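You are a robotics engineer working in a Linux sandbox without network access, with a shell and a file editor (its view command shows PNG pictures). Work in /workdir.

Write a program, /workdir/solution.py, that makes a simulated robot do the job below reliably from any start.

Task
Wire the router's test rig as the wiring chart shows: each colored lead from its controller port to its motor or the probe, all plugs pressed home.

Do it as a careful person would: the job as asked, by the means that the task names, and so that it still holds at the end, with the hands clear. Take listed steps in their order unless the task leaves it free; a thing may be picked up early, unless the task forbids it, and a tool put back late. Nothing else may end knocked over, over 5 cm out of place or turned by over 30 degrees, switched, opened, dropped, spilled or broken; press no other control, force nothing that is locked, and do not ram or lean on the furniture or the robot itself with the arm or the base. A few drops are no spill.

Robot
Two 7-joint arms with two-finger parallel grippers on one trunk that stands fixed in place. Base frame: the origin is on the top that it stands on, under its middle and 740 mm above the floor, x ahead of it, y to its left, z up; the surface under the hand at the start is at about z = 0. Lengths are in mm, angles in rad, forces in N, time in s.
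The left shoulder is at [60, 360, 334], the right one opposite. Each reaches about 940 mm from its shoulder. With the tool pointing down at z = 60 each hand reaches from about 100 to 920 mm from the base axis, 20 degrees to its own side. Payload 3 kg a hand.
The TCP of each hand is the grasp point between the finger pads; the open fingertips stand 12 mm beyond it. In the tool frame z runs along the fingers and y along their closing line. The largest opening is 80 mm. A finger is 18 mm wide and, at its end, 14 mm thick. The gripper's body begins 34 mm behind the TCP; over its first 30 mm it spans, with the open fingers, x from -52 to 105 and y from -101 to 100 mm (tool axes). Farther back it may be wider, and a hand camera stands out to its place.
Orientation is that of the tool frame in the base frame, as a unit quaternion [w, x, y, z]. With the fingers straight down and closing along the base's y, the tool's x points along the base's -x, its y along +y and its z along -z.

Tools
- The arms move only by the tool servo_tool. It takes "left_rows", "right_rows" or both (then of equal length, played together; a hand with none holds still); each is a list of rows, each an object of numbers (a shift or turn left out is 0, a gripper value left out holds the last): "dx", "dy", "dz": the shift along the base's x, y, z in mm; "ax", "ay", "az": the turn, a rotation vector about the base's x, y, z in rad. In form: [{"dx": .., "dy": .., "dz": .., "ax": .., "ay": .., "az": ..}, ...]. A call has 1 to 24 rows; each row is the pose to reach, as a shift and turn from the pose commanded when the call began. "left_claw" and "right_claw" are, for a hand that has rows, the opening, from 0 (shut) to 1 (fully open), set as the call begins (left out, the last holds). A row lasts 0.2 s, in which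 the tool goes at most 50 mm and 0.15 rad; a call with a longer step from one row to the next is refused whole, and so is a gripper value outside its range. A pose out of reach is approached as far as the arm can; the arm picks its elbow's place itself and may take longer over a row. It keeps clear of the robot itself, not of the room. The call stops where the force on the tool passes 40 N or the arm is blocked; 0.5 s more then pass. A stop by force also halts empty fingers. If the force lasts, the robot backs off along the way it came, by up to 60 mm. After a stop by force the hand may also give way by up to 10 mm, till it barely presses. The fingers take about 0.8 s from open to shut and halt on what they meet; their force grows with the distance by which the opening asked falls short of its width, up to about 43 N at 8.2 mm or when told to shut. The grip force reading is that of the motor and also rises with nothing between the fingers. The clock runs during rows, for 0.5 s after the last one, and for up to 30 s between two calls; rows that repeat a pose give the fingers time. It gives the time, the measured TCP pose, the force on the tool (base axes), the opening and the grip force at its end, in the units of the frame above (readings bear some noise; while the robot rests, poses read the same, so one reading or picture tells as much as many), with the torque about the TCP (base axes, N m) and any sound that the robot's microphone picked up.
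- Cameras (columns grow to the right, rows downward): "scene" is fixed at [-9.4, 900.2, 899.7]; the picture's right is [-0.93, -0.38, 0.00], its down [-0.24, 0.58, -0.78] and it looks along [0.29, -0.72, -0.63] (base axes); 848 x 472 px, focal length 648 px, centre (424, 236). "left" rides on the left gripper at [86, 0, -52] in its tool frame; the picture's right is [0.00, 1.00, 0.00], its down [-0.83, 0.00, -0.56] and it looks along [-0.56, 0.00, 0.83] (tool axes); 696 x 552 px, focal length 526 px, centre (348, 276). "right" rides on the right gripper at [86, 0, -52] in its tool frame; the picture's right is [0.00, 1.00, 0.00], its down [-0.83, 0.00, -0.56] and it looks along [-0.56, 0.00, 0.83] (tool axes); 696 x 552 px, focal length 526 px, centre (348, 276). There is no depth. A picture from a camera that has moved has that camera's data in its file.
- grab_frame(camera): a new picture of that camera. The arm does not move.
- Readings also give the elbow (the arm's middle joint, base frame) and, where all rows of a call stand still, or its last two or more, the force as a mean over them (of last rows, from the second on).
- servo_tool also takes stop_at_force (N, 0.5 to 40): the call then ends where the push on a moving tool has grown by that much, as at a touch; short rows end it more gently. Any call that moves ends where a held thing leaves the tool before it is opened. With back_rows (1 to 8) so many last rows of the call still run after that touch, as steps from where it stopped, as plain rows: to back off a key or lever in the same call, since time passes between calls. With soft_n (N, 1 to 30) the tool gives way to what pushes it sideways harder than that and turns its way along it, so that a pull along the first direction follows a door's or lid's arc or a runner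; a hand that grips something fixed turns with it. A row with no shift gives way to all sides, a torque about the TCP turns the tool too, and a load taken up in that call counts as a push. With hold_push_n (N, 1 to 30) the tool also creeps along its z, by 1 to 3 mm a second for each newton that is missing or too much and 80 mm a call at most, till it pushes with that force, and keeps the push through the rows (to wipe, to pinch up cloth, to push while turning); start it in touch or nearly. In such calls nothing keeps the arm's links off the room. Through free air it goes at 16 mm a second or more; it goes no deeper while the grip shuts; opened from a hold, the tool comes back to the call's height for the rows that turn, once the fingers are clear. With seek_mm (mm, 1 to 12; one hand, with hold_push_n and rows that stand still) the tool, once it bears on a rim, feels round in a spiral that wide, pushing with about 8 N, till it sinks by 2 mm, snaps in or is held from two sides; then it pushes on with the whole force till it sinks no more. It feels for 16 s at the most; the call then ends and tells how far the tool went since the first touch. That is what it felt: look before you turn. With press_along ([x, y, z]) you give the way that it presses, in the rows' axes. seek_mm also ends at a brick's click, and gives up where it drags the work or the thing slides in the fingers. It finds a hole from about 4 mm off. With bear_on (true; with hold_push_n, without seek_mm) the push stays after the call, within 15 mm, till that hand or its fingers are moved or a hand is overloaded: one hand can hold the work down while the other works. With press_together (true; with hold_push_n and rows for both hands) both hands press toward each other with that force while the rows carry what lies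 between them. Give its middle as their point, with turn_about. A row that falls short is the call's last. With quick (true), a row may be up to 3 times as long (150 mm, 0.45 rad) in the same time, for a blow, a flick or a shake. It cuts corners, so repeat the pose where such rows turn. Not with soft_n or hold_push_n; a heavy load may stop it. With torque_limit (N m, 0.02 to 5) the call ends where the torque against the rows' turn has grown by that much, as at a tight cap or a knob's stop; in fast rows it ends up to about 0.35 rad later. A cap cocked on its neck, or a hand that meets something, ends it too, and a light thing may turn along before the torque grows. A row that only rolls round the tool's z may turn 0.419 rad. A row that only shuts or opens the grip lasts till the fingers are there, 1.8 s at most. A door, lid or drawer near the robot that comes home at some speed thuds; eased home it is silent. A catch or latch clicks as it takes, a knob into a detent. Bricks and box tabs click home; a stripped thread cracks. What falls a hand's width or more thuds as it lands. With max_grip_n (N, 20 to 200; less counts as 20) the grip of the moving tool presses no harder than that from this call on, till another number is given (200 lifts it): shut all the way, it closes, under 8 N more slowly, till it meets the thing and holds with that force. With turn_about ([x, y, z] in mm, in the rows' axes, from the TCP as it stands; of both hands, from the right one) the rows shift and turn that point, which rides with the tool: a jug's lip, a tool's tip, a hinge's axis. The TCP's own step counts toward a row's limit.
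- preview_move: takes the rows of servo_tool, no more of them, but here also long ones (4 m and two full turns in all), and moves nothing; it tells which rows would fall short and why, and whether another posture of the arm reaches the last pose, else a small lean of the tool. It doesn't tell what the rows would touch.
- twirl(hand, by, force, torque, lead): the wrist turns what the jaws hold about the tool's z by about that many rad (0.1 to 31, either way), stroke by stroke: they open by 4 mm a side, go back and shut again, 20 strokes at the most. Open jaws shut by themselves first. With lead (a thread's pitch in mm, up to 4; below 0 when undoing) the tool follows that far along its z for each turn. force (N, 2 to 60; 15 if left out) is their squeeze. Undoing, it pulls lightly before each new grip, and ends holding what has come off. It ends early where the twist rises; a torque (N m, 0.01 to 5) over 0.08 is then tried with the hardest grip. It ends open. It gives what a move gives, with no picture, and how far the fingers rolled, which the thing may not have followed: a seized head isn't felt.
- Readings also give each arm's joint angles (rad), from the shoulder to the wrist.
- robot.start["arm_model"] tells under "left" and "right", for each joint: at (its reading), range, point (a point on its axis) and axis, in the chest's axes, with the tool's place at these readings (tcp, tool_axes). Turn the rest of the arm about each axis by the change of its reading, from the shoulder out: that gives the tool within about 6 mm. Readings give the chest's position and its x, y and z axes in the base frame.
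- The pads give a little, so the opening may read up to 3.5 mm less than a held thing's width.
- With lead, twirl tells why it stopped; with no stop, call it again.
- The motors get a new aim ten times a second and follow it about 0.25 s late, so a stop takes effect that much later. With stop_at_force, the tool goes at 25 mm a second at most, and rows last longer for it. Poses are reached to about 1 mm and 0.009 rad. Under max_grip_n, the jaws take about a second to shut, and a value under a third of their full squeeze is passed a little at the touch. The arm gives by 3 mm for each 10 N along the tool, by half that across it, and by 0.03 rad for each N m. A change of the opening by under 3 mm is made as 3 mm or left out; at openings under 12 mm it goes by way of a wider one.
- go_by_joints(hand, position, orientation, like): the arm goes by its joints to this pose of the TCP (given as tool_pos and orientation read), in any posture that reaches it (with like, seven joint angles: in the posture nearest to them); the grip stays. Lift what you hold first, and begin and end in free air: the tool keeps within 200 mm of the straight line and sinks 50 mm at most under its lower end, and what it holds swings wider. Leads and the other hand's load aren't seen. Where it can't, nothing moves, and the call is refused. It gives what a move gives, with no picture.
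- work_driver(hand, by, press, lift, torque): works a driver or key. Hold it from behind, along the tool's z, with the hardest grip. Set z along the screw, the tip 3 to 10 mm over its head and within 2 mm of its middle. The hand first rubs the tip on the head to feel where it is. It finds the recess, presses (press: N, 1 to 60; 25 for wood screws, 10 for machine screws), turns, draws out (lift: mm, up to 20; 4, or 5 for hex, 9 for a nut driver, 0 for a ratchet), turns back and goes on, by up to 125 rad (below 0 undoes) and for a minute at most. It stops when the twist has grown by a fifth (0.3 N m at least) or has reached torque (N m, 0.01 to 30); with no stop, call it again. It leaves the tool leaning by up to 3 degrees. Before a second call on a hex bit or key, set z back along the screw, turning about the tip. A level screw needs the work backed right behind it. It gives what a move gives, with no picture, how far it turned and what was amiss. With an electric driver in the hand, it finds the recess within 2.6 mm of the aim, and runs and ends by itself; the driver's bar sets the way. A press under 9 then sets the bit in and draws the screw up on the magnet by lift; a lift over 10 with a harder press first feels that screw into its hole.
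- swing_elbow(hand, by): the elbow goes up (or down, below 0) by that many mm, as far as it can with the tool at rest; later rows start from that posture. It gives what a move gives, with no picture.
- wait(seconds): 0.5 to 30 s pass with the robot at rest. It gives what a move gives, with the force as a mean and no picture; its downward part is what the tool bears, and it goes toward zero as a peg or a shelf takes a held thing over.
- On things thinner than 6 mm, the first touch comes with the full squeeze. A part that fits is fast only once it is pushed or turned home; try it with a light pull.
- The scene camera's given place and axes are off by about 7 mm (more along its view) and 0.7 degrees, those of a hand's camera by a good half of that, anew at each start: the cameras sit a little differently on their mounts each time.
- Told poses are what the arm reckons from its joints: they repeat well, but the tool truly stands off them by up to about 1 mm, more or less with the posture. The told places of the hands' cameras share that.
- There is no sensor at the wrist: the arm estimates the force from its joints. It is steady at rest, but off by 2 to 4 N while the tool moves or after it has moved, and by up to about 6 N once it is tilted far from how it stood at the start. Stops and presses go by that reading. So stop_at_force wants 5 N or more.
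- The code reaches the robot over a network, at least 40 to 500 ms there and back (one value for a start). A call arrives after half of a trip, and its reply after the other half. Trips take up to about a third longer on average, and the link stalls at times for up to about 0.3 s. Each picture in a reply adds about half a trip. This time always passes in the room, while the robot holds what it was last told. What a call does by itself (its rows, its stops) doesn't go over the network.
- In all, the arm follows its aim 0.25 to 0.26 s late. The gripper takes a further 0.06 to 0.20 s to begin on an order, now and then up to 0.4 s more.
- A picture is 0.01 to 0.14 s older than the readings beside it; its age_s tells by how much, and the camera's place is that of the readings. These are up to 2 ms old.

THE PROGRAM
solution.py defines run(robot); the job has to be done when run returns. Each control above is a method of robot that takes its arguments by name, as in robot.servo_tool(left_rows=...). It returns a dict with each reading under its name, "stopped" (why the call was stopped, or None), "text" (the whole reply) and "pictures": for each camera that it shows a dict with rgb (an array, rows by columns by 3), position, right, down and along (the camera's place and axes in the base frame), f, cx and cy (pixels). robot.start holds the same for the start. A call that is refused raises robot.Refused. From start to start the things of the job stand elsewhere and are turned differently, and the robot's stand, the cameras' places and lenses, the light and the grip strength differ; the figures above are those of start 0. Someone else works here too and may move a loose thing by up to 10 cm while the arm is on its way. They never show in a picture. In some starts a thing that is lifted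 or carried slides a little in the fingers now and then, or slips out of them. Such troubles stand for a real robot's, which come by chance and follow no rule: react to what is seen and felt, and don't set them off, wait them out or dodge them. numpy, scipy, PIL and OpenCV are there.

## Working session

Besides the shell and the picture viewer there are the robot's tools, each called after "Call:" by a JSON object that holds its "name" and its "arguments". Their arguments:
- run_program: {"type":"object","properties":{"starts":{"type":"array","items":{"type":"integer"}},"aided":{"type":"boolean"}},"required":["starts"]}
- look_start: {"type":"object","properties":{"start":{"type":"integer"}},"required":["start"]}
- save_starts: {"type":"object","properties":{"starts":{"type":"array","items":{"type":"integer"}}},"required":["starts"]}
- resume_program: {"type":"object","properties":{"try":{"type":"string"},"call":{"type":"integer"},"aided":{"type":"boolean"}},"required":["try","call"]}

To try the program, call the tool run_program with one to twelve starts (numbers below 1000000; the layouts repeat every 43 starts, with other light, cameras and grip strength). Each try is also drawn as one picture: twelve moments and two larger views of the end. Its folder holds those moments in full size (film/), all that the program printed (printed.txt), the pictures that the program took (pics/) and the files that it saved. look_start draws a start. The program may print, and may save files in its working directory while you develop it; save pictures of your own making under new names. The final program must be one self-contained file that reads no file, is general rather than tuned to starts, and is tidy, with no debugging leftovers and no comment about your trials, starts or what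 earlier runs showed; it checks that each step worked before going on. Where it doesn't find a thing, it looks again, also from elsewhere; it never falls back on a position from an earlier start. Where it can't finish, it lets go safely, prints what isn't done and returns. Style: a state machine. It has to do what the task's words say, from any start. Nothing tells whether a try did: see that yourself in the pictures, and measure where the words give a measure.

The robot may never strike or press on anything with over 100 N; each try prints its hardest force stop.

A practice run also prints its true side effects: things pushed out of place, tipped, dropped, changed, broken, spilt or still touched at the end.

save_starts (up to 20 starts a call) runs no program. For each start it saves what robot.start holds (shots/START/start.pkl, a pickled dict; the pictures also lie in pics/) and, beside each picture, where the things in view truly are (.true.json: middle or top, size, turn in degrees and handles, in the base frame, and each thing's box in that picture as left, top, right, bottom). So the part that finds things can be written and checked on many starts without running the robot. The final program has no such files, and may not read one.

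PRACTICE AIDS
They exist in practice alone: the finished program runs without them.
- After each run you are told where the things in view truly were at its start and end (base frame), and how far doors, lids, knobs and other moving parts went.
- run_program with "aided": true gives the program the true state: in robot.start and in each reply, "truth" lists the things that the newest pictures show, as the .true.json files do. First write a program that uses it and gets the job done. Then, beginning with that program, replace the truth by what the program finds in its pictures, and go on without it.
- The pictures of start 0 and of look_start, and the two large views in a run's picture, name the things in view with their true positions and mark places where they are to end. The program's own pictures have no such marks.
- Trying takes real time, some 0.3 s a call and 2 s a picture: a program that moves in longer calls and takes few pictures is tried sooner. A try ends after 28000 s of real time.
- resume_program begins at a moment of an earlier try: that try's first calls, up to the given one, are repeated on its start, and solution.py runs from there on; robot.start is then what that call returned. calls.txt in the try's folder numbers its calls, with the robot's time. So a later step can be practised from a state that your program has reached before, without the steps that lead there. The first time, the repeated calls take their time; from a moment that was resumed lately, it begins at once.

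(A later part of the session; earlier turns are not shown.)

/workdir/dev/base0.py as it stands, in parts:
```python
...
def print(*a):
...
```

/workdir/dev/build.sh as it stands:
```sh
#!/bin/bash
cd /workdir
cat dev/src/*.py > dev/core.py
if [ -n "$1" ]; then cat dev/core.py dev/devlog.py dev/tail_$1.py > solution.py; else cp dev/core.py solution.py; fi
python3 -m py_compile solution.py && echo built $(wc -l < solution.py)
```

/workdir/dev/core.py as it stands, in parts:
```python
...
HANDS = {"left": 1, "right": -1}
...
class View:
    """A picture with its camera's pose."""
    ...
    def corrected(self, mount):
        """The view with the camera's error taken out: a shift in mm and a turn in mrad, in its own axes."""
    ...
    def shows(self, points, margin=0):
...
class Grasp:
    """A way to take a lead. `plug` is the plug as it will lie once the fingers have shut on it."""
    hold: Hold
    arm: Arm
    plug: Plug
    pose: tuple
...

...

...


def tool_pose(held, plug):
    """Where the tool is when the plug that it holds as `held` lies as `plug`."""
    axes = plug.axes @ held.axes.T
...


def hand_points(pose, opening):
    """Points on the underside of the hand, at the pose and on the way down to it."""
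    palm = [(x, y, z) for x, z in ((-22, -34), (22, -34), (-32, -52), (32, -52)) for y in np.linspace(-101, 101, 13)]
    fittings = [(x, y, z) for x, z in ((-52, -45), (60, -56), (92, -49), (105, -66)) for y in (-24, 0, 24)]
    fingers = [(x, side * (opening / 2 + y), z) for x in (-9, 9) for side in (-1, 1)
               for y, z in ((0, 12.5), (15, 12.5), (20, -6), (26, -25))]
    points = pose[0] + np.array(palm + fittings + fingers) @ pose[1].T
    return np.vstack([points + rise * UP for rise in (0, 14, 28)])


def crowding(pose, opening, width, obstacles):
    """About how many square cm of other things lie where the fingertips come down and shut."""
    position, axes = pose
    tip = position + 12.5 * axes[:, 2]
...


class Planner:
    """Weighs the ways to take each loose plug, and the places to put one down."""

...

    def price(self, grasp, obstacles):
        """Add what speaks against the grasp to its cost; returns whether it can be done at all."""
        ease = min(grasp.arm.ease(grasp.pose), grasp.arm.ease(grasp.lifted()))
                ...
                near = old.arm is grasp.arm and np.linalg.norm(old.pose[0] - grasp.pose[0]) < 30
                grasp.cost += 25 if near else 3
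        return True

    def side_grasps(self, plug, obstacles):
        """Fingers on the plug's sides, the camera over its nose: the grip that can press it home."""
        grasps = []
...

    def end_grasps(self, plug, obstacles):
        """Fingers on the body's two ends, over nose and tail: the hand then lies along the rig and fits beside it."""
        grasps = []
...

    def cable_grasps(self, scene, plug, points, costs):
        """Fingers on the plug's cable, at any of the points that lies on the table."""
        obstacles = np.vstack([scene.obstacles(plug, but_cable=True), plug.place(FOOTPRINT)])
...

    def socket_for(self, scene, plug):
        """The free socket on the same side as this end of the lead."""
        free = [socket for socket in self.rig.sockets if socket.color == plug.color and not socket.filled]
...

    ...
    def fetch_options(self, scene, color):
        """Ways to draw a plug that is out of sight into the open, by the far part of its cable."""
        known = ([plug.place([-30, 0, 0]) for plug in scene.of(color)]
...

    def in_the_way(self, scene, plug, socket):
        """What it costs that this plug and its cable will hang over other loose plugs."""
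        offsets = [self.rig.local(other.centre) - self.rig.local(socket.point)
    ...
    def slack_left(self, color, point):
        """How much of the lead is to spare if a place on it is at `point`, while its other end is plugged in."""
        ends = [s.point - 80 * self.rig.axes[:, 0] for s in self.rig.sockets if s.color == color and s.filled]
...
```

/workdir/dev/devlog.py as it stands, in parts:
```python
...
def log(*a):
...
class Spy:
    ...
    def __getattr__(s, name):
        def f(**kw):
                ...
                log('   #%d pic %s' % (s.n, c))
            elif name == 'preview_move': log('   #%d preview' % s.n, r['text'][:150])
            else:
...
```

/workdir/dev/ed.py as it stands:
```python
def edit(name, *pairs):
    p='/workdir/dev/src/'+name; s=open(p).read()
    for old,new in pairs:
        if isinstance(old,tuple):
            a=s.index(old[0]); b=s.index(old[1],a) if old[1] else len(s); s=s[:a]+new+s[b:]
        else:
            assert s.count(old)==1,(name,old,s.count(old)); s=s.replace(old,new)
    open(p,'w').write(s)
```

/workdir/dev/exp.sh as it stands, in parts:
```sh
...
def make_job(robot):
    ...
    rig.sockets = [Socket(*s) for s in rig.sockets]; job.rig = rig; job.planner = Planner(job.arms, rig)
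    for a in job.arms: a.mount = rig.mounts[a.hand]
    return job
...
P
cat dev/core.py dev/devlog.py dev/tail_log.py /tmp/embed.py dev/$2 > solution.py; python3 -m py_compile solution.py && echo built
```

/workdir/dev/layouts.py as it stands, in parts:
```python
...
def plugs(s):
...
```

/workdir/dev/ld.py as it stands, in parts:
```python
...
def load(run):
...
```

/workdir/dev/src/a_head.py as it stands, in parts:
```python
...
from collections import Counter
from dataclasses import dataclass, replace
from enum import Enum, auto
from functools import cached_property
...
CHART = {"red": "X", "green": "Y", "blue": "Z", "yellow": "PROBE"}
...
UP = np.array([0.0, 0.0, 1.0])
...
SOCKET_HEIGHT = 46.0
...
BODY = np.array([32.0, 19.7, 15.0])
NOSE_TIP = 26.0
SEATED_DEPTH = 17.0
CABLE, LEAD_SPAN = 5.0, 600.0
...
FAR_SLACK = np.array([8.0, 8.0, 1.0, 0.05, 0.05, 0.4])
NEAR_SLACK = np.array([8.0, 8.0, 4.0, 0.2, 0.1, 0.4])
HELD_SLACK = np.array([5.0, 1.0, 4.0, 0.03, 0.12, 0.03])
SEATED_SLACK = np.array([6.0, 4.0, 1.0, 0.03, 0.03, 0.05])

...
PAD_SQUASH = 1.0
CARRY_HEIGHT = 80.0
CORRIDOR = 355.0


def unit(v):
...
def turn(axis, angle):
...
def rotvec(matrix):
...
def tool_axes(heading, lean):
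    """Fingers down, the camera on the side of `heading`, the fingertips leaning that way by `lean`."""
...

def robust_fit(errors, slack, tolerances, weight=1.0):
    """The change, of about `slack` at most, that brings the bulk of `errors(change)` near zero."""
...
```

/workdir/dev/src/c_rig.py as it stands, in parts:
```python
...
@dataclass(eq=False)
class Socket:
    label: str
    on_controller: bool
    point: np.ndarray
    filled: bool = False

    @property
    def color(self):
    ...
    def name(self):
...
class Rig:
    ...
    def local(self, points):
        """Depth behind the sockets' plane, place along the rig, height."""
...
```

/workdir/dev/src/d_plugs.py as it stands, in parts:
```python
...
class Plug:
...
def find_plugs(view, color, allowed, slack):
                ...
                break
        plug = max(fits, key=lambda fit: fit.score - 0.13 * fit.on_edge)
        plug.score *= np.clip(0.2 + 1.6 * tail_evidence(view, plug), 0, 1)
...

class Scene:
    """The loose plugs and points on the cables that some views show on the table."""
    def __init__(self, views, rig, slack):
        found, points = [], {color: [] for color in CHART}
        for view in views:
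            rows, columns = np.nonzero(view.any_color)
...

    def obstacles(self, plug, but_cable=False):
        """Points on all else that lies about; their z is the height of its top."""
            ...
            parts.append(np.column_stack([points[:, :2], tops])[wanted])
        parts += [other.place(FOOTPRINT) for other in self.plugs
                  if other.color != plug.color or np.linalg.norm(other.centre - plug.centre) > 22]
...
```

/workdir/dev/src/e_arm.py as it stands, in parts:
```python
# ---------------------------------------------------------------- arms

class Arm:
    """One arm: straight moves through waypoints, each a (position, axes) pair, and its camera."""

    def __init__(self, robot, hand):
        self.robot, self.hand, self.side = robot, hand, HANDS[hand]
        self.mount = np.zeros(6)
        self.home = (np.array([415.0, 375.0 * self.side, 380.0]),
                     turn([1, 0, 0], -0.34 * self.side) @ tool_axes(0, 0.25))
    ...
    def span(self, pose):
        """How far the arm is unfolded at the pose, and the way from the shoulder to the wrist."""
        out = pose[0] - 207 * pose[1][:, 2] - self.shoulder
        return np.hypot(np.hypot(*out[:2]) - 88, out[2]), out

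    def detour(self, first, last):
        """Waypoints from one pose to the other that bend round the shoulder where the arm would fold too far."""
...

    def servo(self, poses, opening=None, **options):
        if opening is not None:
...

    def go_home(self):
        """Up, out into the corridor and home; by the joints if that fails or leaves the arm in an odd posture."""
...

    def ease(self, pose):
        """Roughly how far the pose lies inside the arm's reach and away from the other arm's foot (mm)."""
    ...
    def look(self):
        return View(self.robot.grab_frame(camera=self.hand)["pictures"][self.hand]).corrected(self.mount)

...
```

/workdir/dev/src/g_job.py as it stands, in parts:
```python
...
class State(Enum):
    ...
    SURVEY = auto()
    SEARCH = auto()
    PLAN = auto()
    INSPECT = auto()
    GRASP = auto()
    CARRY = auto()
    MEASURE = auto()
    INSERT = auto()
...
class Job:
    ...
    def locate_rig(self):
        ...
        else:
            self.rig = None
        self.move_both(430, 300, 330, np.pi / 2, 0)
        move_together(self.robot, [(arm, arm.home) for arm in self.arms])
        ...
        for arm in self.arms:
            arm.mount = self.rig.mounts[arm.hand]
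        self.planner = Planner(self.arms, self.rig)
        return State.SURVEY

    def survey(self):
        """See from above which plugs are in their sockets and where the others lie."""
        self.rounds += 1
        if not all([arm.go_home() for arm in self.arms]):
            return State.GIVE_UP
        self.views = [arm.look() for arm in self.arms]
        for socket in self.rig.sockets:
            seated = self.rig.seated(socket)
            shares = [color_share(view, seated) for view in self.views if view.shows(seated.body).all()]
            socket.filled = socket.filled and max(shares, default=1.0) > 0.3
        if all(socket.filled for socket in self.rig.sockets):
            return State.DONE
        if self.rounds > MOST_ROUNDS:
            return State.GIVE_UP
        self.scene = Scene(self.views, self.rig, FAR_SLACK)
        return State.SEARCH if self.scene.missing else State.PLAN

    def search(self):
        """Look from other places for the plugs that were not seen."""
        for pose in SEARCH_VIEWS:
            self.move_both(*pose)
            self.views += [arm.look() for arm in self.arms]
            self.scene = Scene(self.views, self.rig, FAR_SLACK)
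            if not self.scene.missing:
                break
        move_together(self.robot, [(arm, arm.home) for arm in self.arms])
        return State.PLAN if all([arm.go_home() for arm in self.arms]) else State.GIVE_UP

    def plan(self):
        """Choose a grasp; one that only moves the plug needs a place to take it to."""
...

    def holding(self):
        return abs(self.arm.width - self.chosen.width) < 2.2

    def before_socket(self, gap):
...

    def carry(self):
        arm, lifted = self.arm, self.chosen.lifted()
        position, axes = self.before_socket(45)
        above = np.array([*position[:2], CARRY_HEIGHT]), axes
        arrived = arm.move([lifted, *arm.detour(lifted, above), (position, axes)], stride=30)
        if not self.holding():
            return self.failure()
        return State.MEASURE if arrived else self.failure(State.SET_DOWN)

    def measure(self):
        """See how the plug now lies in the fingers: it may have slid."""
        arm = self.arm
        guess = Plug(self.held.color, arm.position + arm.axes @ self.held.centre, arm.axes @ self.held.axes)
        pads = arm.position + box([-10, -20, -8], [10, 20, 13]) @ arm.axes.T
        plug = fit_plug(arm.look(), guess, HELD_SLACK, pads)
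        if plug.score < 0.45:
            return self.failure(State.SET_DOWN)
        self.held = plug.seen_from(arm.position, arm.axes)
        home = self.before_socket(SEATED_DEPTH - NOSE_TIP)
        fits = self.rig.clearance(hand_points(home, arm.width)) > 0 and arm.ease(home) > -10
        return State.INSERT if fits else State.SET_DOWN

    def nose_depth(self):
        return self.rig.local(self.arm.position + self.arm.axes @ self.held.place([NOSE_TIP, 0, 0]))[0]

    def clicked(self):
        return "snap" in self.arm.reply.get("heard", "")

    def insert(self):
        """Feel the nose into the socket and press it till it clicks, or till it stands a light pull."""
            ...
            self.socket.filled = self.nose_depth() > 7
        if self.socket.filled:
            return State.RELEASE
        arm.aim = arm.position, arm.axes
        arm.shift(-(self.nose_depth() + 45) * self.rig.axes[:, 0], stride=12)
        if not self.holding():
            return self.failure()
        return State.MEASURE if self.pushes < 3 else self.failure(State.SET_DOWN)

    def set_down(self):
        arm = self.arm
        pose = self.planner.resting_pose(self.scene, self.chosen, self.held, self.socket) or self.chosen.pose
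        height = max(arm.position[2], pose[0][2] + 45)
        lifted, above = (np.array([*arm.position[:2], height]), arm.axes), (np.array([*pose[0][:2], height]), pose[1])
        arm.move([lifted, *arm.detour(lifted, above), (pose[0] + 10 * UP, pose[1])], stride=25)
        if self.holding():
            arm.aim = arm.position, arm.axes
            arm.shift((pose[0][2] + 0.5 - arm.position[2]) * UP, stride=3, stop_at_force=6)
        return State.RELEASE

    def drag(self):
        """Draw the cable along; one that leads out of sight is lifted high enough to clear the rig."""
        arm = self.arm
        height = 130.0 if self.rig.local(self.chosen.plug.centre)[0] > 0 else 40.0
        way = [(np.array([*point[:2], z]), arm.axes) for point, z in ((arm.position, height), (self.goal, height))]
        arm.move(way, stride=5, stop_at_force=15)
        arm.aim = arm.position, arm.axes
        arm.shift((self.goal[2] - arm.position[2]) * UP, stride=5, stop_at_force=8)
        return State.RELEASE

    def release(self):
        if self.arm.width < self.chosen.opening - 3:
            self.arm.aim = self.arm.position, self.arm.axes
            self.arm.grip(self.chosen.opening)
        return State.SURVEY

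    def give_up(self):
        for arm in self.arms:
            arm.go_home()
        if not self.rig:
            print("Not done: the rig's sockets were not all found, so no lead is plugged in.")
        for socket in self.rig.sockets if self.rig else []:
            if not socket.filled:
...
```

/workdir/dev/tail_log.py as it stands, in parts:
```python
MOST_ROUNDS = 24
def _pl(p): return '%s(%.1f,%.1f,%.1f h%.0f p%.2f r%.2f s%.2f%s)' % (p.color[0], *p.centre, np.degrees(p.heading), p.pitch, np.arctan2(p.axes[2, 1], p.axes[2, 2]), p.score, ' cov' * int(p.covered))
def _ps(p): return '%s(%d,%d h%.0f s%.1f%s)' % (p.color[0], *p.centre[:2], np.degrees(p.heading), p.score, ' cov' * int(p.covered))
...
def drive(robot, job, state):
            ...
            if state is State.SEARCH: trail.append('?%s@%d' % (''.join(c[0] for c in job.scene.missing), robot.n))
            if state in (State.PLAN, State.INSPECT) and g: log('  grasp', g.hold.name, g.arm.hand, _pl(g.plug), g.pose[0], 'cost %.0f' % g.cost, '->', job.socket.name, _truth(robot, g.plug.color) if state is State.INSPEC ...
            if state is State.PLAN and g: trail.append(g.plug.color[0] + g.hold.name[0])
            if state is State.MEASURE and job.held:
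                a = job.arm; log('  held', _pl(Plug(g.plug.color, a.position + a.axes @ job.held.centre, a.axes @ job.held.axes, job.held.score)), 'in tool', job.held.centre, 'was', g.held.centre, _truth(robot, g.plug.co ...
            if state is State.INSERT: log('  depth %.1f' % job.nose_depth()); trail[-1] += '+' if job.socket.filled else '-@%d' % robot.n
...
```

```bash
cd /workdir/dev; python3 - <<'E'
from ed import edit
edit('a_head.py',
("from dataclasses import dataclass, replace\n","from dataclasses import dataclass, field, replace\n"),
("SEATED_SLACK = np.array([6.0, 4.0, 1.0, 0.03, 0.03, 0.05])","SEATED_SLACK = np.array([6.0, 2.0, 0.3, 0.01, 0.02, 0.03])"),
("CARRY_HEIGHT = 80.0\nCORRIDOR = 355.0\n","CAMERA = np.array([86.0, 0.0, -52.0])\nWRIST = 207.0\nCARRY_HEIGHT = 80.0\nCORRIDOR = 380.0\n"),
("def robust_fit(",'''def leant(axes, more):
    return axes @ turn([0, 1, 0], more)


def raised(pose, height):
    return np.array([*pose[0][:2], max(pose[0][2], height)]), pose[1]


def robust_fit('''))
edit('c_rig.py',
("    filled: bool = False\n","    filled: bool = False\n    depths: dict = field(default_factory=dict)\n"),
("class Socket:\n",'class Socket:\n    """`depths` tells how deep each camera saw the plug sit after it had been pressed home."""\n'))
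edit('d_plugs.py',
("fit.score - 0.13 * fit.on_edge","fit.score - 0.08 * fit.on_edge"),
("class Scene:",'''def depth_in_socket(view, seated):
    """How much deeper than `seated` a plug appears to sit, or None if there is none."""
    front = seated.place(box([12, -14, -9], [40, 14, 9]))
    plug = fit_plug(view, seated.moved([-3, 0, 0, 0, 0, 0]), SEATED_SLACK, front)
    return (plug.centre - seated.centre) @ seated.axes[:, 0] if plug.score > 0.4 else None


class Scene:'''),
("        found, points = [], {color: [] for color in CHART}\n","        self.rig = rig\n        found, points = [], {color: [] for color in CHART}\n"),
(("    def obstacles(self","        parts += [other.place"),'''    def refine(self, near, point):
        """Take over what a closer look shows round that point."""
        def close(places):
            return np.linalg.norm((places - point)[..., :2], axis=-1) < 45

        self.plugs = ([plug for plug in self.plugs if not close(plug.centre)]
                      + [plug for plug in near.plugs if close(plug.centre)])
        for color, points in self.cables.items():
            self.cables[color] = np.vstack([points[~close(points)], near.cables[color][close(near.cables[color])]])

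    def tops(self, color):
        """How high each point of a cable reaches: it rises toward the sockets that it hangs from."""
        tops = np.full(len(self.cables[color]), CABLE)
        for socket in self.rig.sockets:
            if socket.filled and socket.color == color:
                distance = np.linalg.norm(self.cables[color] - socket.point, axis=1)
                tops = np.maximum(tops, np.interp(distance, [80, 185], [SOCKET_HEIGHT, CABLE]))
        return tops

    def obstacles(self, plug, but_cable=False):
        """Points on all else that lies about; their z is the height of its top."""
        parts = []
        for color, points in self.cables.items():
            distance = np.linalg.norm(points - plug.centre, axis=1)
            tops = np.maximum(self.tops(color), (plug.covered & (distance < 40)) * (plug.height + CABLE))
            wanted = np.full(len(points), True) if color != plug.color else (distance > 48) & (not but_cable)
            parts.append(np.column_stack([points[:, :2], tops])[wanted])
'''))
edit('e_arm.py',
("class Arm:",'''def hand_points(pose, opening):
    """Points on the outside of the hand, at the pose and on the way down to it."""
    palm = [(x, y, z) for x, z in ((-22, -34), (22, -34), (-32, -52), (32, -52), (-32, -80), (32, -80))
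            for y in np.linspace(-101, 101, 13)]
    fittings = [(x, y, z) for x, z in ((-52, -45), (-53, -62), (-53, -82), (-50, -105), (60, -56), (92, -49), (105, -66))
                for y in (-26, 0, 26)]
    fingers = [(x, side * (opening / 2 + y), z) for x in (-9, 9) for side in (-1, 1)
               for y, z in ((0, 12.5), (15, 12.5), (20, -6), (26, -25))]
    points = pose[0] + np.array(palm + fittings + fingers) @ pose[1].T
    return np.vstack([points + rise * UP for rise in (0, 14, 28)])


class Arm:'''),
("        self.mount = np.zeros(6)\n","        self.rig = None\n"),
("pose[0] - 207 * pose[1][:, 2]","pose[0] - WRIST * pose[1][:, 2]"),
(("    def detour(","    def servo("),'''    def unfolded(self, pose, least):
        """The pose with the wrist leant and shifted outward till the arm spans `least`, and clear of the rig."""
        span, out = self.span(pose)
        if span >= least:
            return pose
        outward, tilt = unit(out * [1, 1, 0]), min((least - span) / WRIST, 0.4)
        position = pose[0] + (least - span - WRIST * tilt) * outward
        axes = turn(np.cross(UP, outward), tilt) @ pose[1]
        while self.rig.clearance(hand_points((position, axes), self.width)) < 20:
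            position = position + 10 * UP
        return position, axes

    def route(self, stops, least):
        """Waypoints along the stops that bend round the shoulder where the arm would fold too far."""
        poses = [self.between(first, last, share) for first, last in zip(stops, stops[1:]) for share in (0, 1 / 3, 2 / 3)]
        return [self.unfolded(pose, least) for pose in poses + [stops[-1]]] + [stops[-1]]

'''),
(("    def go_home(","    def ease("),'''    def travel(self, stops, stride=45.0, **options):
        """Go through the stops, in free air, by the first route that the arm can follow."""
        routes = [self.route([self.aim, *stops], least) for least in SPANS]
        return self.move(next(filter(self.can_follow, routes), routes[0]), stride, **options)

    def gate(self, pose):
        """The place in the free corridor from which the hand goes down to that pose."""
        return np.array([np.clip(pose[0][0], CORRIDOR, self.home[0][0]), pose[0][1], max(pose[0][2], 190)]), pose[1]

    def go_home(self):
        """Up, out into the corridor and home; by the joints if that fails or leaves the arm in an odd posture."""
        for _ in range(4):
            if self.position[2] < CARRY_HEIGHT - 5:
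                self.move([raised(self.aim, CARRY_HEIGHT)], stride=20)
            if not self.is_at(self.home, 10, 0.1):
                self.travel([self.gate(self.aim), self.home])
            if self.is_at(self.home, 10, 0.1) and np.abs(self.joints - self.home_joints).max() < 0.9:
                return True
            if self.position[2] > 120 and self.go_by_joints(self.home, self.home_joints):
                return True
            self.move([raised(self.unfolded(self.aim, max(SPANS)), 170)], stride=25)
        return self.is_at(self.home, 60, 0.4)

'''),
('''        return View(self.robot.grab_frame(camera=self.hand)["pictures"][self.hand]).corrected(self.mount)''',
'''        view = View(self.robot.grab_frame(camera=self.hand)["pictures"][self.hand])
        return view.corrected(self.rig.mounts[self.hand]) if self.rig else view'''),
("# ---------------------------------------------------------------- arms\n","# ---------------------------------------------------------------- arms\n\n# How far the arm is kept unfolded on a route, in the order in which these are tried.\nSPANS = (290, 340, 245)\n\n"))
E
cat > src/f_plan.py <<'E'
# ---------------------------------------------------------------- planning

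class Hold(Enum):
    SIDES = auto()
    ENDS = auto()
    CABLE = auto()


@dataclass
class Grasp:
    """A way to take a lead. `plug` is the plug as it will lie once the fingers have shut on it.

    `roll` is the way (1 or -1) in which a plug on edge is to be rolled about its length, or else 0.
    """
    hold: Hold
    arm: Arm
    plug: Plug
    pose: tuple
    opening: float
    width: float
    cost: float
    roll: int = 0

    @property
    def lean(self):
        return np.arcsin(self.pose[1][2, 0])

    @property
    def lifted(self):
        return raised(self.pose, CARRY_HEIGHT)

    @property
    def held(self):
        return self.plug.seen_from(*self.pose)


def tool_pose(held, plug):
    """Where the tool is when the plug that it holds as `held` lies as `plug`."""
    axes = plug.axes @ held.axes.T
    return plug.centre - axes @ held.centre, axes


def crowding(pose, opening, width, obstacles):
    """About how many square cm of other things lie where the fingertips come down and shut."""
    position, axes = pose
    tip = position + 12.5 * axes[:, 2]
    along, across = np.abs((obstacles - tip)[:, :2] @ unit(axes[:2, :2].T).T).T
    under = (along < 11) & (across > width / 2 - 2) & (across < opening / 2 + 17)
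    return 0.06 * np.sum(under & (obstacles[:, 2] > tip[2] - 1.5))


class Planner:
    """Weighs the ways to take each loose plug, and the places to put one down."""

    def __init__(self, arms, rig):
        self.arms, self.rig = arms, rig
        self.tried = []

    def price(self, grasp, obstacles):
        """Add what speaks against the grasp to its cost; returns whether it can be done at all."""
        ease = min(grasp.arm.ease(grasp.pose), grasp.arm.ease(grasp.lifted))
        if ease < 0 or self.rig.clearance(hand_points(grasp.pose, grasp.opening)) < 2.5:
            return False
        grasp.cost += (max(0, 20 - ease) + max(0, 80 - ease) / 15 + max(0, -grasp.arm.side * grasp.pose[0][1] - 100) / 7
                       + np.linalg.norm(grasp.pose[0] - grasp.arm.shoulder) / 200
                       + np.interp(crowding(grasp.pose, grasp.opening, grasp.width, obstacles),
                                   [0, 0.25, 0.7, 5], [0, 12, 65, 110]))
        for old in self.tried:
            if old.hold is grasp.hold and old.plug.color == grasp.plug.color:
                near = old.arm is grasp.arm and np.linalg.norm(old.pose[0] - grasp.pose[0]) < 30
                grasp.cost += (25 if near else 3) + 30 * (old.roll == grasp.roll != 0)
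        return True

    def side_grasps(self, plug, obstacles):
        """Fingers on the plug's sides, the camera over its nose: the grip that can press it home."""
        grasps = []
        centre = np.array([*plug.centre[:2], max(plug.centre[2], plug.height / 2)])
        pitch = np.clip(plug.pitch, -0.25, 0.15) if centre[2] > plug.height / 2 + 1.5 else 0.0
        gripped = replace(plug, centre=centre, axes=turn(UP, plug.heading) @ turn([0, 1, 0], pitch))
        for arm, (rise, cost) in itertools.product(self.arms, ((8.5, 0), (12.0, 12 if plug.is_round else 6))):
            pose = gripped.place([-3, 0, rise]), tool_axes(plug.heading, 0.2 - pitch)
            grasps.append(Grasp(Hold.SIDES, arm, gripped, pose, plug.width + 12, plug.width - PAD_SQUASH, cost))
        return [grasp for grasp in grasps if self.price(grasp, obstacles)]

    def end_grasps(self, plug, obstacles, leans=(0.28, 0.13), skews=(0, -0.15, 0.15, -0.3, 0.3)):
        """Fingers on the body's two ends, over nose and tail: the hand then lies along the rig and fits beside it."""
        grasps = []
        centre = np.array([*plug.centre[:2], max(plug.centre[2], plug.height / 2)])
        for arm, way, skew, lean in itertools.product(self.arms, (-1, 1), skews, leans):
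            gripped = replace(plug, centre=centre, axes=turn(UP, plug.heading + skew))
            axes = tool_axes(gripped.heading + way * np.pi / 2, lean)
            depth = 10.5 + max(6.0, np.max((gripped.nose - centre) @ axes[:, 2]))
            grasps.append(Grasp(Hold.ENDS, arm, gripped, (centre - axes @ [3, 0, depth], axes), 41.0,
                                BODY[0] - PAD_SQUASH, 30 + 40 * abs(skew) + 30 * plug.covered))
        return [grasp for grasp in grasps if self.price(grasp, obstacles)]

    def rolling_grasps(self, plug, obstacles):
        """End grasps with the hand leant far over, so that leaning it the other way lays a plug on edge flat."""
        grasps = self.end_grasps(plug, obstacles, (-0.55, 0.82), (0,))
        for grasp in grasps:
            grasp.roll = int(np.sign(-grasp.lean * grasp.pose[1][:, 1] @ plug.axes[:, 0]))
            grasp.cost += 30 * sum(old.roll == grasp.roll and old.plug.color == plug.color for old in self.tried)
        return grasps

    def cable_grasps(self, scene, plug, points, costs):
        """Fingers on the plug's cable, at any of the points that lies on the table."""
        obstacles = np.vstack([scene.obstacles(plug, but_cable=True), plug.place(FOOTPRINT)])
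        hanging = [socket.point for socket in self.rig.sockets if socket.filled and socket.color == plug.color]
        grasps = []
        for point, cost in zip(points, costs):
            strand = scene.cable_at(plug.color, point)
            if strand and all(np.linalg.norm(point - socket) > 150 for socket in hanging):
                for arm, way in itertools.product(self.arms, (0, np.pi)):
                    pose = np.array([*strand[0][:2], 13.5]), tool_axes(strand[1] + way, 0)
                    grasps.append(Grasp(Hold.CABLE, arm, plug, pose, 22.0, CABLE - PAD_SQUASH, cost))
        return [grasp for grasp in grasps if self.price(grasp, obstacles)]

    def socket_for(self, scene, plug):
        """The free socket on the same side as this end of the lead."""
        free = [socket for socket in self.rig.sockets if socket.color == plug.color and not socket.filled]
        rest = [other.centre for other in scene.of(plug.color) if other is not plug] or scene.cables[plug.color]
        way = np.sign(plug.centre[1] - np.mean(rest, axis=0)[1]) if len(rest) else np.sign(plug.heading)
        return max(free, key=lambda socket: way * socket.point[1])

    def can_insert(self, grasp, socket):
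        return (grasp.hold is Hold.SIDES and not grasp.plug.on_edge
                and grasp.arm.ease(tool_pose(grasp.held, self.rig.seated(socket))) > 0)

    def plug_grasps(self, plug, socket, obstacles):
        """All ways to take the plug itself; those that only move it cost more."""
        grasps = self.side_grasps(plug, obstacles) + self.end_grasps(plug, obstacles)
        for grasp in grasps:
            grasp.cost += 40 * (grasp.hold is Hold.SIDES and not self.can_insert(grasp, socket)) + 35 * plug.on_edge
        return grasps + (self.rolling_grasps(plug, obstacles) if plug.on_edge else [])

    def drag_grasps(self, scene, plug):
        points, lengths = scene.along_cable(plug.color, plug.place([-30, 0, 0]))
        some = np.flatnonzero((lengths > 20) & (lengths < 340))[::6]
        return self.cable_grasps(scene, plug, points[some], 55 + 35 * plug.on_edge + lengths[some] / 12)

    def fetch_grasps(self, scene, color):
        """Ways to draw a plug that is out of sight into the open, by the far part of its cable."""
        known = ([plug.place([-30, 0, 0]) for plug in scene.of(color)]
                 + [s.point - 90 * self.rig.axes[:, 0] for s in self.rig.sockets if s.color == color and s.filled])
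        points = scene.cables[color]
        if not len(points):
            return []
        start = points[np.argmin(np.linalg.norm(points - (known[0] if known else points.mean(0)), axis=1))]
        points, lengths = scene.along_cable(color, start)
        last = points[np.argmax(lengths)]
        way = unit(last - points[lengths > lengths.max() - 60].mean(0) + 1e-6)
        unseen = np.clip(LEAD_SPAN - 60 - lengths.max(), 30, 300)
        hidden = replace(lying(color, last + unseen * way, np.arctan2(way[1], way[0])), covered=True)
        some = np.flatnonzero(lengths > lengths.max() - 250)[::6]
        return self.cable_grasps(scene, hidden, points[some], 70 + (lengths.max() - lengths[some]) / 12)

    def in_the_way(self, scene, plug, socket):
        """What it costs that this plug and its cable will hang over other loose plugs."""
        offsets = [self.rig.local(other.centre) - self.rig.local(socket.point)
                   for other in scene.plugs if other is not plug]
        return sum(100 * (x > -115 and abs(y) < 90) + 15 * (x > -220 and abs(y) < 70) for x, y, _ in offsets)

    def choices(self, scene):
        """Grasps with the sockets that their plugs are meant for, the best first. The controller's ends come early."""
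        choices = []
        for plug in scene.plugs:
            socket = self.socket_for(scene, plug)
            grasps = self.plug_grasps(plug, socket, scene.obstacles(plug))
            grasps = sorted(grasps, key=lambda g: g.cost)[:8] + sorted(self.drag_grasps(scene, plug), key=lambda g: g.cost)[:8]
            waiting = 45 * (not socket.on_controller)
            if grasps and self.can_insert(grasps[0], socket):
                waiting += self.in_the_way(scene, plug, socket)
            choices += [(grasp.cost + waiting, grasp, socket) for grasp in grasps]
        for color in scene.missing:
            socket = next(socket for socket in self.rig.sockets if socket.color == color and not socket.filled)
            choices += [(grasp.cost, grasp, socket) for grasp in self.fetch_grasps(scene, color)]
        return [choice[1:] for choice in sorted(choices, key=lambda choice: choice[0])]

    def like(self, scene, grasp, socket):
        """The grasps that differ little from this one, as things lie in the scene."""
        if grasp.hold is Hold.CABLE:
            points = scene.cables[grasp.plug.color]
            offsets = np.linalg.norm((points - grasp.pose[0])[:, :2], axis=1)
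            some = np.flatnonzero(offsets < 25)[::3]
            grasps = self.cable_grasps(scene, grasp.plug, points[some], 55 + offsets[some] / 2)
        else:
            grasps = [g for plug in scene.of(grasp.plug.color) if np.linalg.norm(plug.centre - grasp.plug.centre) < 30
                      for g in self.plug_grasps(plug, socket, scene.obstacles(plug))]
        return [g for g in grasps if (g.hold, g.arm, g.roll) == (grasp.hold, grasp.arm, grasp.roll)
                and np.linalg.norm(rotvec(g.pose[1] @ grasp.pose[1].T)) < 0.7 and g.cost < grasp.cost + 28]

    def lookout(self, grasp):
        """The pose over a grasp from which the camera sees what is to be gripped, past the rig's edge."""
        axes = leant(grasp.pose[1], np.clip(grasp.lean, 0, 0.28) - grasp.lean)
        position = np.array([*grasp.pose[0][:2], CARRY_HEIGHT + 5])
        wanted = grasp.pose[0][None] if grasp.hold is Hold.CABLE else grasp.plug.body
        for _ in range(8):
            if not self.rig.hides(position + axes @ CAMERA + 20 * self.rig.axes[:, 0], wanted).any():
                break
            position = position - 12 * self.rig.axes[:, 0]
        return position, axes

    def place_cost(self, plug, socket, obstacles):
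        """How hard the next step would be if a plug lay like this: to insert it, or to roll it flat."""
        grasps = (self.rolling_grasps(plug, obstacles) if plug.on_edge
                  else [grasp for grasp in self.side_grasps(plug, obstacles) if self.can_insert(grasp, socket)])
        offsets = np.abs((obstacles - plug.centre)[:, :2] @ plug.axes[:2, :2])
        crowd = np.exp(-np.maximum(offsets - [30, 14], 0).max(1) / 8) * obstacles[:, 2] / CABLE
        return min((grasp.cost for grasp in grasps), default=200) + 4 * np.sqrt(crowd.sum())

    def slack_left(self, color, point):
        """How much of the lead is to spare if a place on it is at `point`, while its other end is plugged in."""
        ends = [s.point - 80 * self.rig.axes[:, 0] for s in self.rig.sockets if s.color == color and s.filled]
        return min((LEAD_SPAN - 110 - np.linalg.norm(point - end) for end in ends), default=np.inf)

    def laying_pose(self, grasp, held, target):
        """The tool's pose that lays the held plug on the table where `target` is, and what that costs."""
        if grasp.roll:
            changes = [(-np.sign(grasp.lean) * (1.4 - less), 100 * less) for less in (0, 0.13, 0.26)]
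        else:
            changes = [(-less, 15 * less) for less in ((0, 0.17, 0.32) if grasp.hold is Hold.ENDS else (0,))]
        for change, cost in changes:
            axes = leant(tool_pose(held, target)[1], change)
            plug = held.carried_to(np.zeros(3), axes)
            pose = np.array([*(target.centre - plug.centre)[:2], -plug.body[:, 2].min()]), axes
            if (min(grasp.arm.ease(pose), grasp.arm.ease(raised(pose, 70))) > 3
                    and self.rig.clearance(hand_points(pose, grasp.opening)) > 5):
                return pose, cost
        return None, 0

    def resting_poses(self, scene, grasp, held, socket):
        """Poses that lay the held plug down in a free place and in line with its springy cable, the best first."""
        plug = grasp.plug
        obstacles = scene.obstacles(plug, but_cable=True)
        points, lengths = scene.along_cable(plug.color, plug.place([-30, 0, 0]))
        anchor = points[np.argmin(np.abs(lengths - 170))] if lengths.max(initial=0) > 100 else plug.place([-200, 0, 0])
        places = []
        for x, dy in itertools.product(np.arange(-232, -99, 12), np.arange(-150, 151, 25)):
            point = np.array([self.rig.origin[0] + x, plug.centre[1] + dy, BODY[2] / 2])
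            heading = np.arctan2(*(point - anchor)[1::-1])
            pose, cost = self.laying_pose(grasp, held, lying(plug.color, point, heading))
            if pose:
                back = 8 * unit(plug.centre - point + 1e-6)
                sprung = [lying(plug.color, point + back, heading + swing, plug.on_edge and not grasp.roll)
                          for swing in (-0.25, 0.25)]
                pushed = np.linalg.norm(plug.centre - anchor) - np.linalg.norm(point - anchor)
                cost += (np.mean([self.place_cost(lain, socket, obstacles) for lain in sprung])
                         + np.linalg.norm(point - plug.centre) / 20 + abs(x + 150) / 10
                         + max(0, pushed) / 3 + max(0, -self.slack_left(plug.color, point)))
                places.append((cost, pose))
        return [pose for _, pose in sorted(places, key=lambda place: place[0])]

    def drag_goals(self, scene, grasp, socket):
        """Poses to take the held cable to, so that the plug that trails behind ends up easy to grip, the best first."""
        plug, (start, axes) = grasp.plug, grasp.pose
        obstacles = scene.obstacles(plug, but_cable=True)
        length = np.linalg.norm((plug.centre - start)[:2])
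        goals = []
        for x, dy in itertools.product(np.arange(-255, -94, 32), np.arange(-360, 361, 30)):
            goal = np.array([self.rig.origin[0] + x, start[1] + dy, 20.0])
            way = np.linspace(start + 10 * UP, goal, 16)
            if any(grasp.arm.ease((point + 25 * UP, axes)) < 0
                   or self.rig.clearance(hand_points((point, axes), grasp.opening)) < 2 for point in way[::-3]):
                continue
            end = plug.centre[:2]
            for point in way[:, :2]:
                end = point + min(length, np.linalg.norm(end - point)) * unit(end - point)
            target = lying(plug.color, end, np.arctan2(*(end - goal[:2])[::-1]), plug.on_edge)
            cost = (np.mean([self.place_cost(target.moved([lag, 0, 0, 0, 0, 0]), socket, obstacles) for lag in (0, 30)])
                    + np.linalg.norm(goal - start) / 15 + max(0, length - self.slack_left(plug.color, goal))
                    + 100 * (np.linalg.norm(target.centre - plug.centre) < 40)
                    + 2 * max(0, self.rig.local(target.centre)[0] + 30))
            goals.append((cost, (goal, axes)))
        return [pose for _, pose in sorted(goals, key=lambda goal: goal[0])]


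E
python3 - <<'E'
from ed import edit
edit('f_plan.py',("(25 if near else 3) + 30 * (old.roll == grasp.roll != 0)","25 if near else 3"))
edit('g_job.py',
("    SEARCH = auto()\n    PLAN = auto()\n    INSPECT = auto()\n","    SEARCH = auto()\n    RESEAT = auto()\n    PLAN = auto()\n    INSPECT = auto()\n    WITHDRAW = auto()\n"),
("            arm.mount = self.rig.mounts[arm.hand]\n","            arm.rig = self.rig\n"),
(("    def survey(","    def search("),'''    def survey(self):
        """See from above which plugs are home and where the others lie."""
        if not all([arm.go_home() for arm in self.arms]):
            return State.GIVE_UP
        self.views = [arm.look() for arm in self.arms]
        loose = [socket for socket in self.rig.sockets if self.check(socket)]
        if all(socket.filled for socket in self.rig.sockets):
            return State.DONE
        if loose:
            self.socket = loose[0]
            return State.RESEAT
        self.scene = Scene(self.views, self.rig, FAR_SLACK)
        return State.SEARCH if self.scene.missing else State.PLAN

    def check(self, socket):
        """Keep the socket as filled only if its plug has not come out; returns whether one sticks in it loosely."""
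        seated = self.rig.seated(socket)
        views = {arm.hand: view for arm, view in zip(self.arms, self.views) if view.shows(seated.body, 4).all()}
        depths = {hand: depth for hand, view in views.items() if (depth := depth_in_socket(view, seated)) is not None}
        if depths:
            socket.filled &= np.mean([socket.depths.setdefault(hand, depth) - depth for hand, depth in depths.items()]) < 2
        else:
            socket.filled &= max((color_share(view, seated) for view in views.values()), default=1.0) > 0.3
        return bool(depths) and not socket.filled

'''),
(("    def plan(","    def holding("),'''    def another_round(self):
        self.rounds += 1
        return self.rounds <= MOST_ROUNDS

    def reseat(self):
        """Go to a plug that sticks loosely in its socket, to take it and press it home."""
        grasps = self.planner.side_grasps(self.rig.seated(self.socket).moved([-5, 0, 0, 0, 0, 0]), np.zeros((0, 3)))
        if not grasps or not self.another_round():
            return State.GIVE_UP
        self.chosen = min(grasps, key=lambda grasp: grasp.cost)
        above = raised(self.chosen.pose, CARRY_HEIGHT + 15)
        arrived = self.arm.travel([self.arm.gate(above), above], opening=self.chosen.opening)
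        return State.GRASP if arrived else self.failure()

    def plan(self):
        """Choose the best grasp with which the arm can go all the way."""
        if self.another_round():
            for self.chosen, self.socket in self.planner.choices(self.scene)[:40]:
                self.goal = next((goal for goal in self.goals()[:12:4] if self.rehearse(goal)), None)
                if self.goal:
                    return State.INSPECT
        return State.GIVE_UP

    def goals(self):
        grasp, socket = self.chosen, self.socket
        if grasp.hold is Hold.CABLE:
            return self.planner.drag_goals(self.scene, grasp, socket)
        if self.planner.can_insert(grasp, socket):
            return [tool_pose(grasp.held, self.rig.seated(socket))]
        return self.planner.resting_poses(self.scene, grasp, grasp.held, socket)

    def rehearse(self, goal):
        grasp, arm, lookout = self.chosen, self.arm, self.planner.lookout(self.chosen)
        for least in SPANS:
            onward = arm.route([grasp.lifted, raised(goal, CARRY_HEIGHT)], least) if self.goes_far() else []
            way = [*arm.route([arm.aim, arm.gate(lookout), lookout], least), grasp.lifted, grasp.pose, *onward, goal]
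            if arm.can_follow(way):
                return True
        return False

    def goes_far(self):
        return self.chosen.hold is not Hold.CABLE

    def inspect(self):
        """Look at the chosen place from close by, and settle the grasp on what lies there now."""
        grasp, arm, lookout = self.chosen, self.arm, self.planner.lookout(self.chosen)
        if not arm.travel([arm.gate(lookout), lookout], opening=grasp.opening):
            return self.failure()
        self.scene.refine(Scene([arm.look()], self.rig, NEAR_SLACK), grasp.pose[0])
        grasps = self.planner.like(self.scene, grasp, self.socket)
        if grasps:
            self.chosen = min(grasps, key=lambda g: g.cost)
            return State.GRASP
        is_there = any(np.linalg.norm(plug.centre - grasp.plug.centre) < 30 for plug in self.scene.of(grasp.plug.color))
        return State.WITHDRAW if is_there else self.failure()

    def withdraw(self):
        """The closer look speaks against the grasp: plan anew with what it showed."""
        return self.failure(State.PLAN) if self.arm.go_home() else State.GIVE_UP

    def grasp(self):
        grasp, arm = self.chosen, self.arm
        position, axes = grasp.pose
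        if not arm.move([raised(grasp.pose, arm.position[2]), (position + 16 * UP, axes)], stride=25):
            return self.failure()
        arm.aim = arm.position, arm.axes
        arm.move([(position + 8 * UP, axes), grasp.pose], stride=2.7, stop_at_force=6)
        if arm.position[2] > position[2] + 4.5:
            return self.failure()
        grasp.pose = arm.aim = arm.position, arm.axes
        arm.grip(0)
        if not self.holding():
            return self.failure()
        self.held, self.pushes = grasp.held, 0
        if self.planner.can_insert(grasp, self.socket):
            return State.MEASURE if grasp.plug.centre[2] > SOCKET_HEIGHT - 5 else State.CARRY
        self.planner.tried.append(grasp)
        return State.DRAG if grasp.hold is Hold.CABLE else State.SET_DOWN

'''),
("        return abs(self.arm.width - self.chosen.width) < 2.2\n","        return abs(self.arm.width - self.chosen.width) < (3.0 if self.chosen.hold is Hold.CABLE else 2.2)\n"),
(("    def carry(","    def nose_depth("),'''    def carry(self):
        arm = self.arm
        arrived = (arm.move([self.chosen.lifted], stride=30)
                   and arm.travel([raised(self.before_socket(45), CARRY_HEIGHT)], stride=30))
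        if not self.holding():
            return self.failure()
        return State.MEASURE if arrived else self.failure(State.SET_DOWN)

    def measure(self):
        """See how the plug now lies in the fingers, for it may have slid; if that is unclear, from another place."""
        arm, fits = self.arm, []
        for gap in (45, 20, 70):
            arm.move([self.before_socket(gap)], stride=15)
            if not self.holding():
                return self.failure()
            pads = arm.position + box([-10, -20, -8], [10, 20, 13]) @ arm.axes.T
            plug = fit_plug(arm.look(), self.held.carried_to(arm.position, arm.axes), HELD_SLACK, pads)
            fits.append(plug.seen_from(arm.position, arm.axes))
            if plug.score > 0.74:
                break
        best = max(fits, key=lambda fit: fit.score)
        if best.score < 0.5:
            return self.failure(State.SET_DOWN)
        self.held = best
        home = self.before_socket(SEATED_DEPTH - NOSE_TIP)
        has_room = self.rig.clearance(hand_points(home, arm.width)) > 0 and arm.ease(home) > -10
        return State.INSERT if has_room else State.SET_DOWN

'''),
('''        if self.socket.filled:
            return State.RELEASE
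        arm.aim = arm.position, arm.axes
        arm.shift(-(self.nose_depth() + 45) * self.rig.axes[:, 0], stride=12)
''','''        if self.socket.filled:
            self.socket.depths.clear()
            return State.RELEASE
        arm.aim = arm.position, arm.axes
        arm.shift(-(self.nose_depth() + 20) * self.rig.axes[:, 0], stride=8)
'''),
(("    def set_down(","    def give_up("),'''    def set_down(self):
        arm = self.arm
        if self.rig.local(arm.position)[0] > -70 and arm.position[2] > 40:
            arm.shift(-35 * self.rig.axes[:, 0], stride=15)
        arm.move([raised(arm.aim, CARRY_HEIGHT - 10)], stride=25)
        poses = self.planner.resting_poses(self.scene, self.chosen, self.held, self.socket)[:24:3]
        pose = next((p for p in poses if arm.can_follow([raised(p, CARRY_HEIGHT - 10), p])), self.chosen.pose)
        if self.holding() and arm.travel([raised(pose, CARRY_HEIGHT - 10)], stride=25):
            arm.move([(pose[0] + 10 * UP, pose[1])], stride=20)
        if self.holding():
            arm.aim = arm.position, arm.axes
            arm.shift((pose[0][2] - arm.position[2]) * UP, stride=3, stop_at_force=6)
        return State.RELEASE

    def drag(self):
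        """Draw the cable along; one that leads out of sight is lifted high enough to clear the rig."""
        arm = self.arm
        height = 130.0 if self.rig.local(self.chosen.plug.centre)[0] > 0 else 40.0
        arm.move([raised(arm.aim, height), raised((self.goal[0], arm.axes), height)], stride=5, stop_at_force=8)
        arm.aim = arm.position, arm.axes
        arm.shift((self.goal[0][2] - arm.position[2]) * UP, stride=5, stop_at_force=8)
        return State.RELEASE

    def release(self):
        arm = self.arm
        if arm.width < self.chosen.opening - 3:
            arm.aim = arm.position, arm.axes
            arm.grip(self.chosen.opening)
        if self.socket.filled:
            arm.shift(25 * UP - 20 * self.rig.axes[:, 0], stride=11)
        return State.SURVEY

'''))
s=open('exp.sh').read().replace("a.mount = rig.mounts[a.hand]","a.rig = rig"); open('exp.sh','w').write(s)
s=open('tail_log.py').read()
s=s.replace("' cov' * int(p.covered))","' cov' * int(p.covered) + ' EDGE' * int(p.on_edge))")
s=s.replace("g.plug.color[0] + g.hold.name[0])","g.plug.color[0] + (g.hold.name[0] if not g.roll else 'R%d' % g.roll) + 'e' * int(g.plug.on_edge and not g.roll))\n            if state is State.RESEAT: trail.append('RESEAT@%d' % robot.n)")
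s=s.replace("_pl(Plug(g.plug.color, a.position + a.axes @ job.held.centre, a.axes @ job.held.axes, job.held.score))","_pl(job.held.carried_to(a.position, a.axes))")
s=s.replace("'cost %.0f' % g.cost","'lean %.2f cost %.0f' % (g.lean, g.cost)")
open('tail_log.py','w').write(s)
s=open('devlog.py').read().replace("log('   #%d preview' % s.n, r['text'][:150])","'fall short' in r['text'] and log('   #%d preview' % s.n, r['text'][:170])"); open('devlog.py','w').write(s)
E
./build.sh log; cat t_plan.py
```

```text
built 1495
from core import *
from ld import *
import pickle,time
np.set_printoptions(precision=1,suppress=True,linewidth=160)
class Rb: pass
for s in (10,22,34,19,5):
    R=load(f'012_start{s}'); rb=Rb(); rb.start=pickle.load(open(f'../shots/{s}/start.pkl','rb')); arms=[Arm(rb,h) for h in HANDS]
    rig=Rig([x for r in R[:12] for x in find_rims(r['cam'],View(r['pic']))]); t=time.time()
    sc=Scene([View(r['pic']).corrected(rig.mounts[r['cam']]) for r in R[-2:]],rig,FAR_SLACK); P=Planner(arms,rig); print(s,'scene',time.time()-t)
    for p in sc.plugs:
        t=time.time(); o=sorted(P.options(sc,p),key=lambda g:g.cost); k=P.socket_for(sc,p); g=o[0] if o else None; ex=''
        if g and g.hold is Hold.ENDS: ex=P.resting_pose(sc,g,g.held,k); ex=ex and (ex[0],ex[1][:,2].round(2))
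        if g and g.hold is Hold.CABLE: ex=P.drag_goal(sc,g,k)
        print('  ',p.color,p.centre,p.covered,k.label,k.on_controller,g and (g.hold.name,g.arm.hand,g.pose[0],round(g.cost)),ex,'%.1fs'%(time.time()-t))
```

```bash
cd /workdir/dev; python3 - <<'E'
from ed import edit
edit('g_job.py',('''        if loose:
            self.socket = loose[0]
            return State.RESEAT
        self.scene = Scene(self.views, self.rig, FAR_SLACK)
''','''        self.scene = Scene(self.views, self.rig, FAR_SLACK)
        if loose:
            self.socket = loose[0]
            return State.RESEAT
'''))
E
./build.sh log; cat > t_plan.py <<'E'
"""t_plan.py RUN N [all]: plan offline on the survey pictures N, N+1"""
from t_seat import *
import time
class Rb: pass
run,n=sys.argv[1],int(sys.argv[2]); R=[r for r in load(run) if r['n']>=n]; R=list(itertools.takewhile(lambda r:r['tag'] in('SURVEY','SEARCH'),R))
rb=Rb(); rb.start=pickle.load(open('../shots/0/start.pkl','rb')); arms=[Arm(rb,h) for h in HANDS]; rig=load_rig(run)
V=[View(r['pic']).corrected(rig.mounts[r['cam']]) for r in R]
for a in arms: a.rig=rig
for s in rig.sockets: s.filled=any(depth_in_socket(v,rig.seated(s)) is not None for v in V[:2] if v.shows(rig.seated(s).body,4).all())
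t=time.time(); sc=Scene(V,rig,FAR_SLACK); P=Planner(arms,rig); print('scene %.1f'%(time.time()-t),sc.missing,[int(s.filled) for s in rig.sockets])
t=time.time(); C=P.choices(sc); print('choices %.1f'%(time.time()-t),len(C)); seen=set()
for g,k in C:
    key=(g.plug.color,k.name,g.hold if len(sys.argv)>3 else 0,g.roll)
    if key in seen: continue
    seen.add(key); t=time.time(); ex=''
    if g.hold is Hold.CABLE: ex=P.drag_goals(sc,g,k)[:1]
    elif not P.can_insert(g,k): ex=P.resting_poses(sc,g,g.held,k)[:1]
    print('  ',g.plug.color,g.plug.centre,'cov'*int(g.plug.covered),'edge'*g.plug.on_edge,k.label,k.on_controller,g.hold.name,g.roll,g.arm.hand,g.pose[0],'lean %.2f'%g.lean,round(g.cost),ex and (ex[0][0],ex[0][1][:,2].round(2)),'%.1fs'%(time.time()-t))
E
python3 t_plan.py 014_start34 23; python3 t_plan.py 014_start0 181 all;  python3 t_plan.py 014_start34 230 all
```

```text
built 1495
scene 0.6 ['red', 'green', 'blue', 'yellow'] [0, 0, 0, 0, 0, 0, 0, 0]
choices 1.5 254
   blue [ 399.  -355.9    7.5]   Z True ENDS 0 right [ 404.  -354.9   23.5] lean 0.13 32 (array([ 380.5, -505.9,   23.5]), array([-0.1,  0. , -1. ])) 0.8s
   green [ 250.  -250.1    7.5]   Y True SIDES 0 left [ 249.5 -247.1   16. ] lean 0.20 36  0.0s
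   yellow [ 275.6 -173.     7.5]   PROBE False SIDES 0 right [ 275.8 -170.    16. ] lean 0.20 4  0.0s
   red [ 342.7 -426.7    7.5]   X False SIDES 0 right [ 342.8 -423.7   16. ] lean 0.20 12  0.0s
scene 1.1 [] [0, 0, 1, 1, 1, 1, 1, 0]
choices 0.7 28
   green [241.9  63.3   9.8]  edge Y False ENDS -1 left [248.6  60.5  27.5] lean -0.55 32 (array([238.8,  66.2,  18.9]), array([ 0.7, -0.1, -0.7])) 1.2s
   green [241.9  63.3   9.8]  edge Y False ENDS 1 right [227.4  69.2  20.3] lean 0.82 35 (array([262.3,  61.9,  25.9]), array([-0.5,  0.1, -0.8])) 2.0s
   red [ 448.1 -436.3    7.5]   X False ENDS 0 right [ 443.  -436.2   23.5] lean 0.13 47 (array([ 357.7, -435.6,   23.5]), array([ 0.1, -0. , -1. ])) 1.1s
   green [241.9  63.3   9.8]  edge Y False ENDS 0 left [246.8  61.3  27.5] lean 0.13 67 (array([260. ,  62.3,  27.5]), array([-0.1,  0. , -1. ])) 3.2s
   red [ 448.1 -436.3    7. ]   X False CABLE 0 right [ 384.1 -197.3   13.5] lean 0.00 75 (array([ 219.7, -137.3,   20. ]), array([ 0.,  0., -1.])) 0.6s
   green [241.9  63.3   9. ]  edge Y False CABLE 0 left [216.5  17.   13.5] lean 0.00 94 (array([219.7, -43. ,  20. ]), array([ 0.,  0., -1.])) 2.3s
scene 0.8 [] [0, 1, 1, 0, 1, 1, 1, 0]
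choices 0.7 32
   blue [ 293.4 -173.5    7.5]   Z True SIDES 0 right [ 292.1 -170.8   19.5] lean 0.20 11  0.0s
   blue [ 293.4 -173.5    7.5]   Z True ENDS 0 right [ 297.1 -169.9   23.5] lean 0.13 71 (array([ 331.3, -145.3,   23.5]), array([-0.1, -0.1, -1. ])) 2.3s
   red [ 307.1 -229.9    7.5]   X False SIDES 0 right [ 305.9 -227.1   16. ] lean 0.20 44  0.0s
   red [ 307.1 -229.9    7.5]   X False ENDS 0 right [ 312.7 -225.    22.6] lean 0.28 48 (array([ 382. , -326.4,   22.6]), array([-0.2, -0.1, -1. ])) 3.0s
   red [ 307.1 -229.9    7.2]   X False CABLE 0 left [209.2  21.5  13.5] lean 0.00 78 (array([316.4, 231.5,  20. ]), array([ 0.,  0., -1.])) 2.7s
   blue [ 293.4 -173.5    6.6]   Z True CABLE 0 right [213.  -21.3  13.5] lean 0.00 174 (array([348.4,  38.7,  20. ]), array([ 0.,  0., -1.])) 2.5s
```

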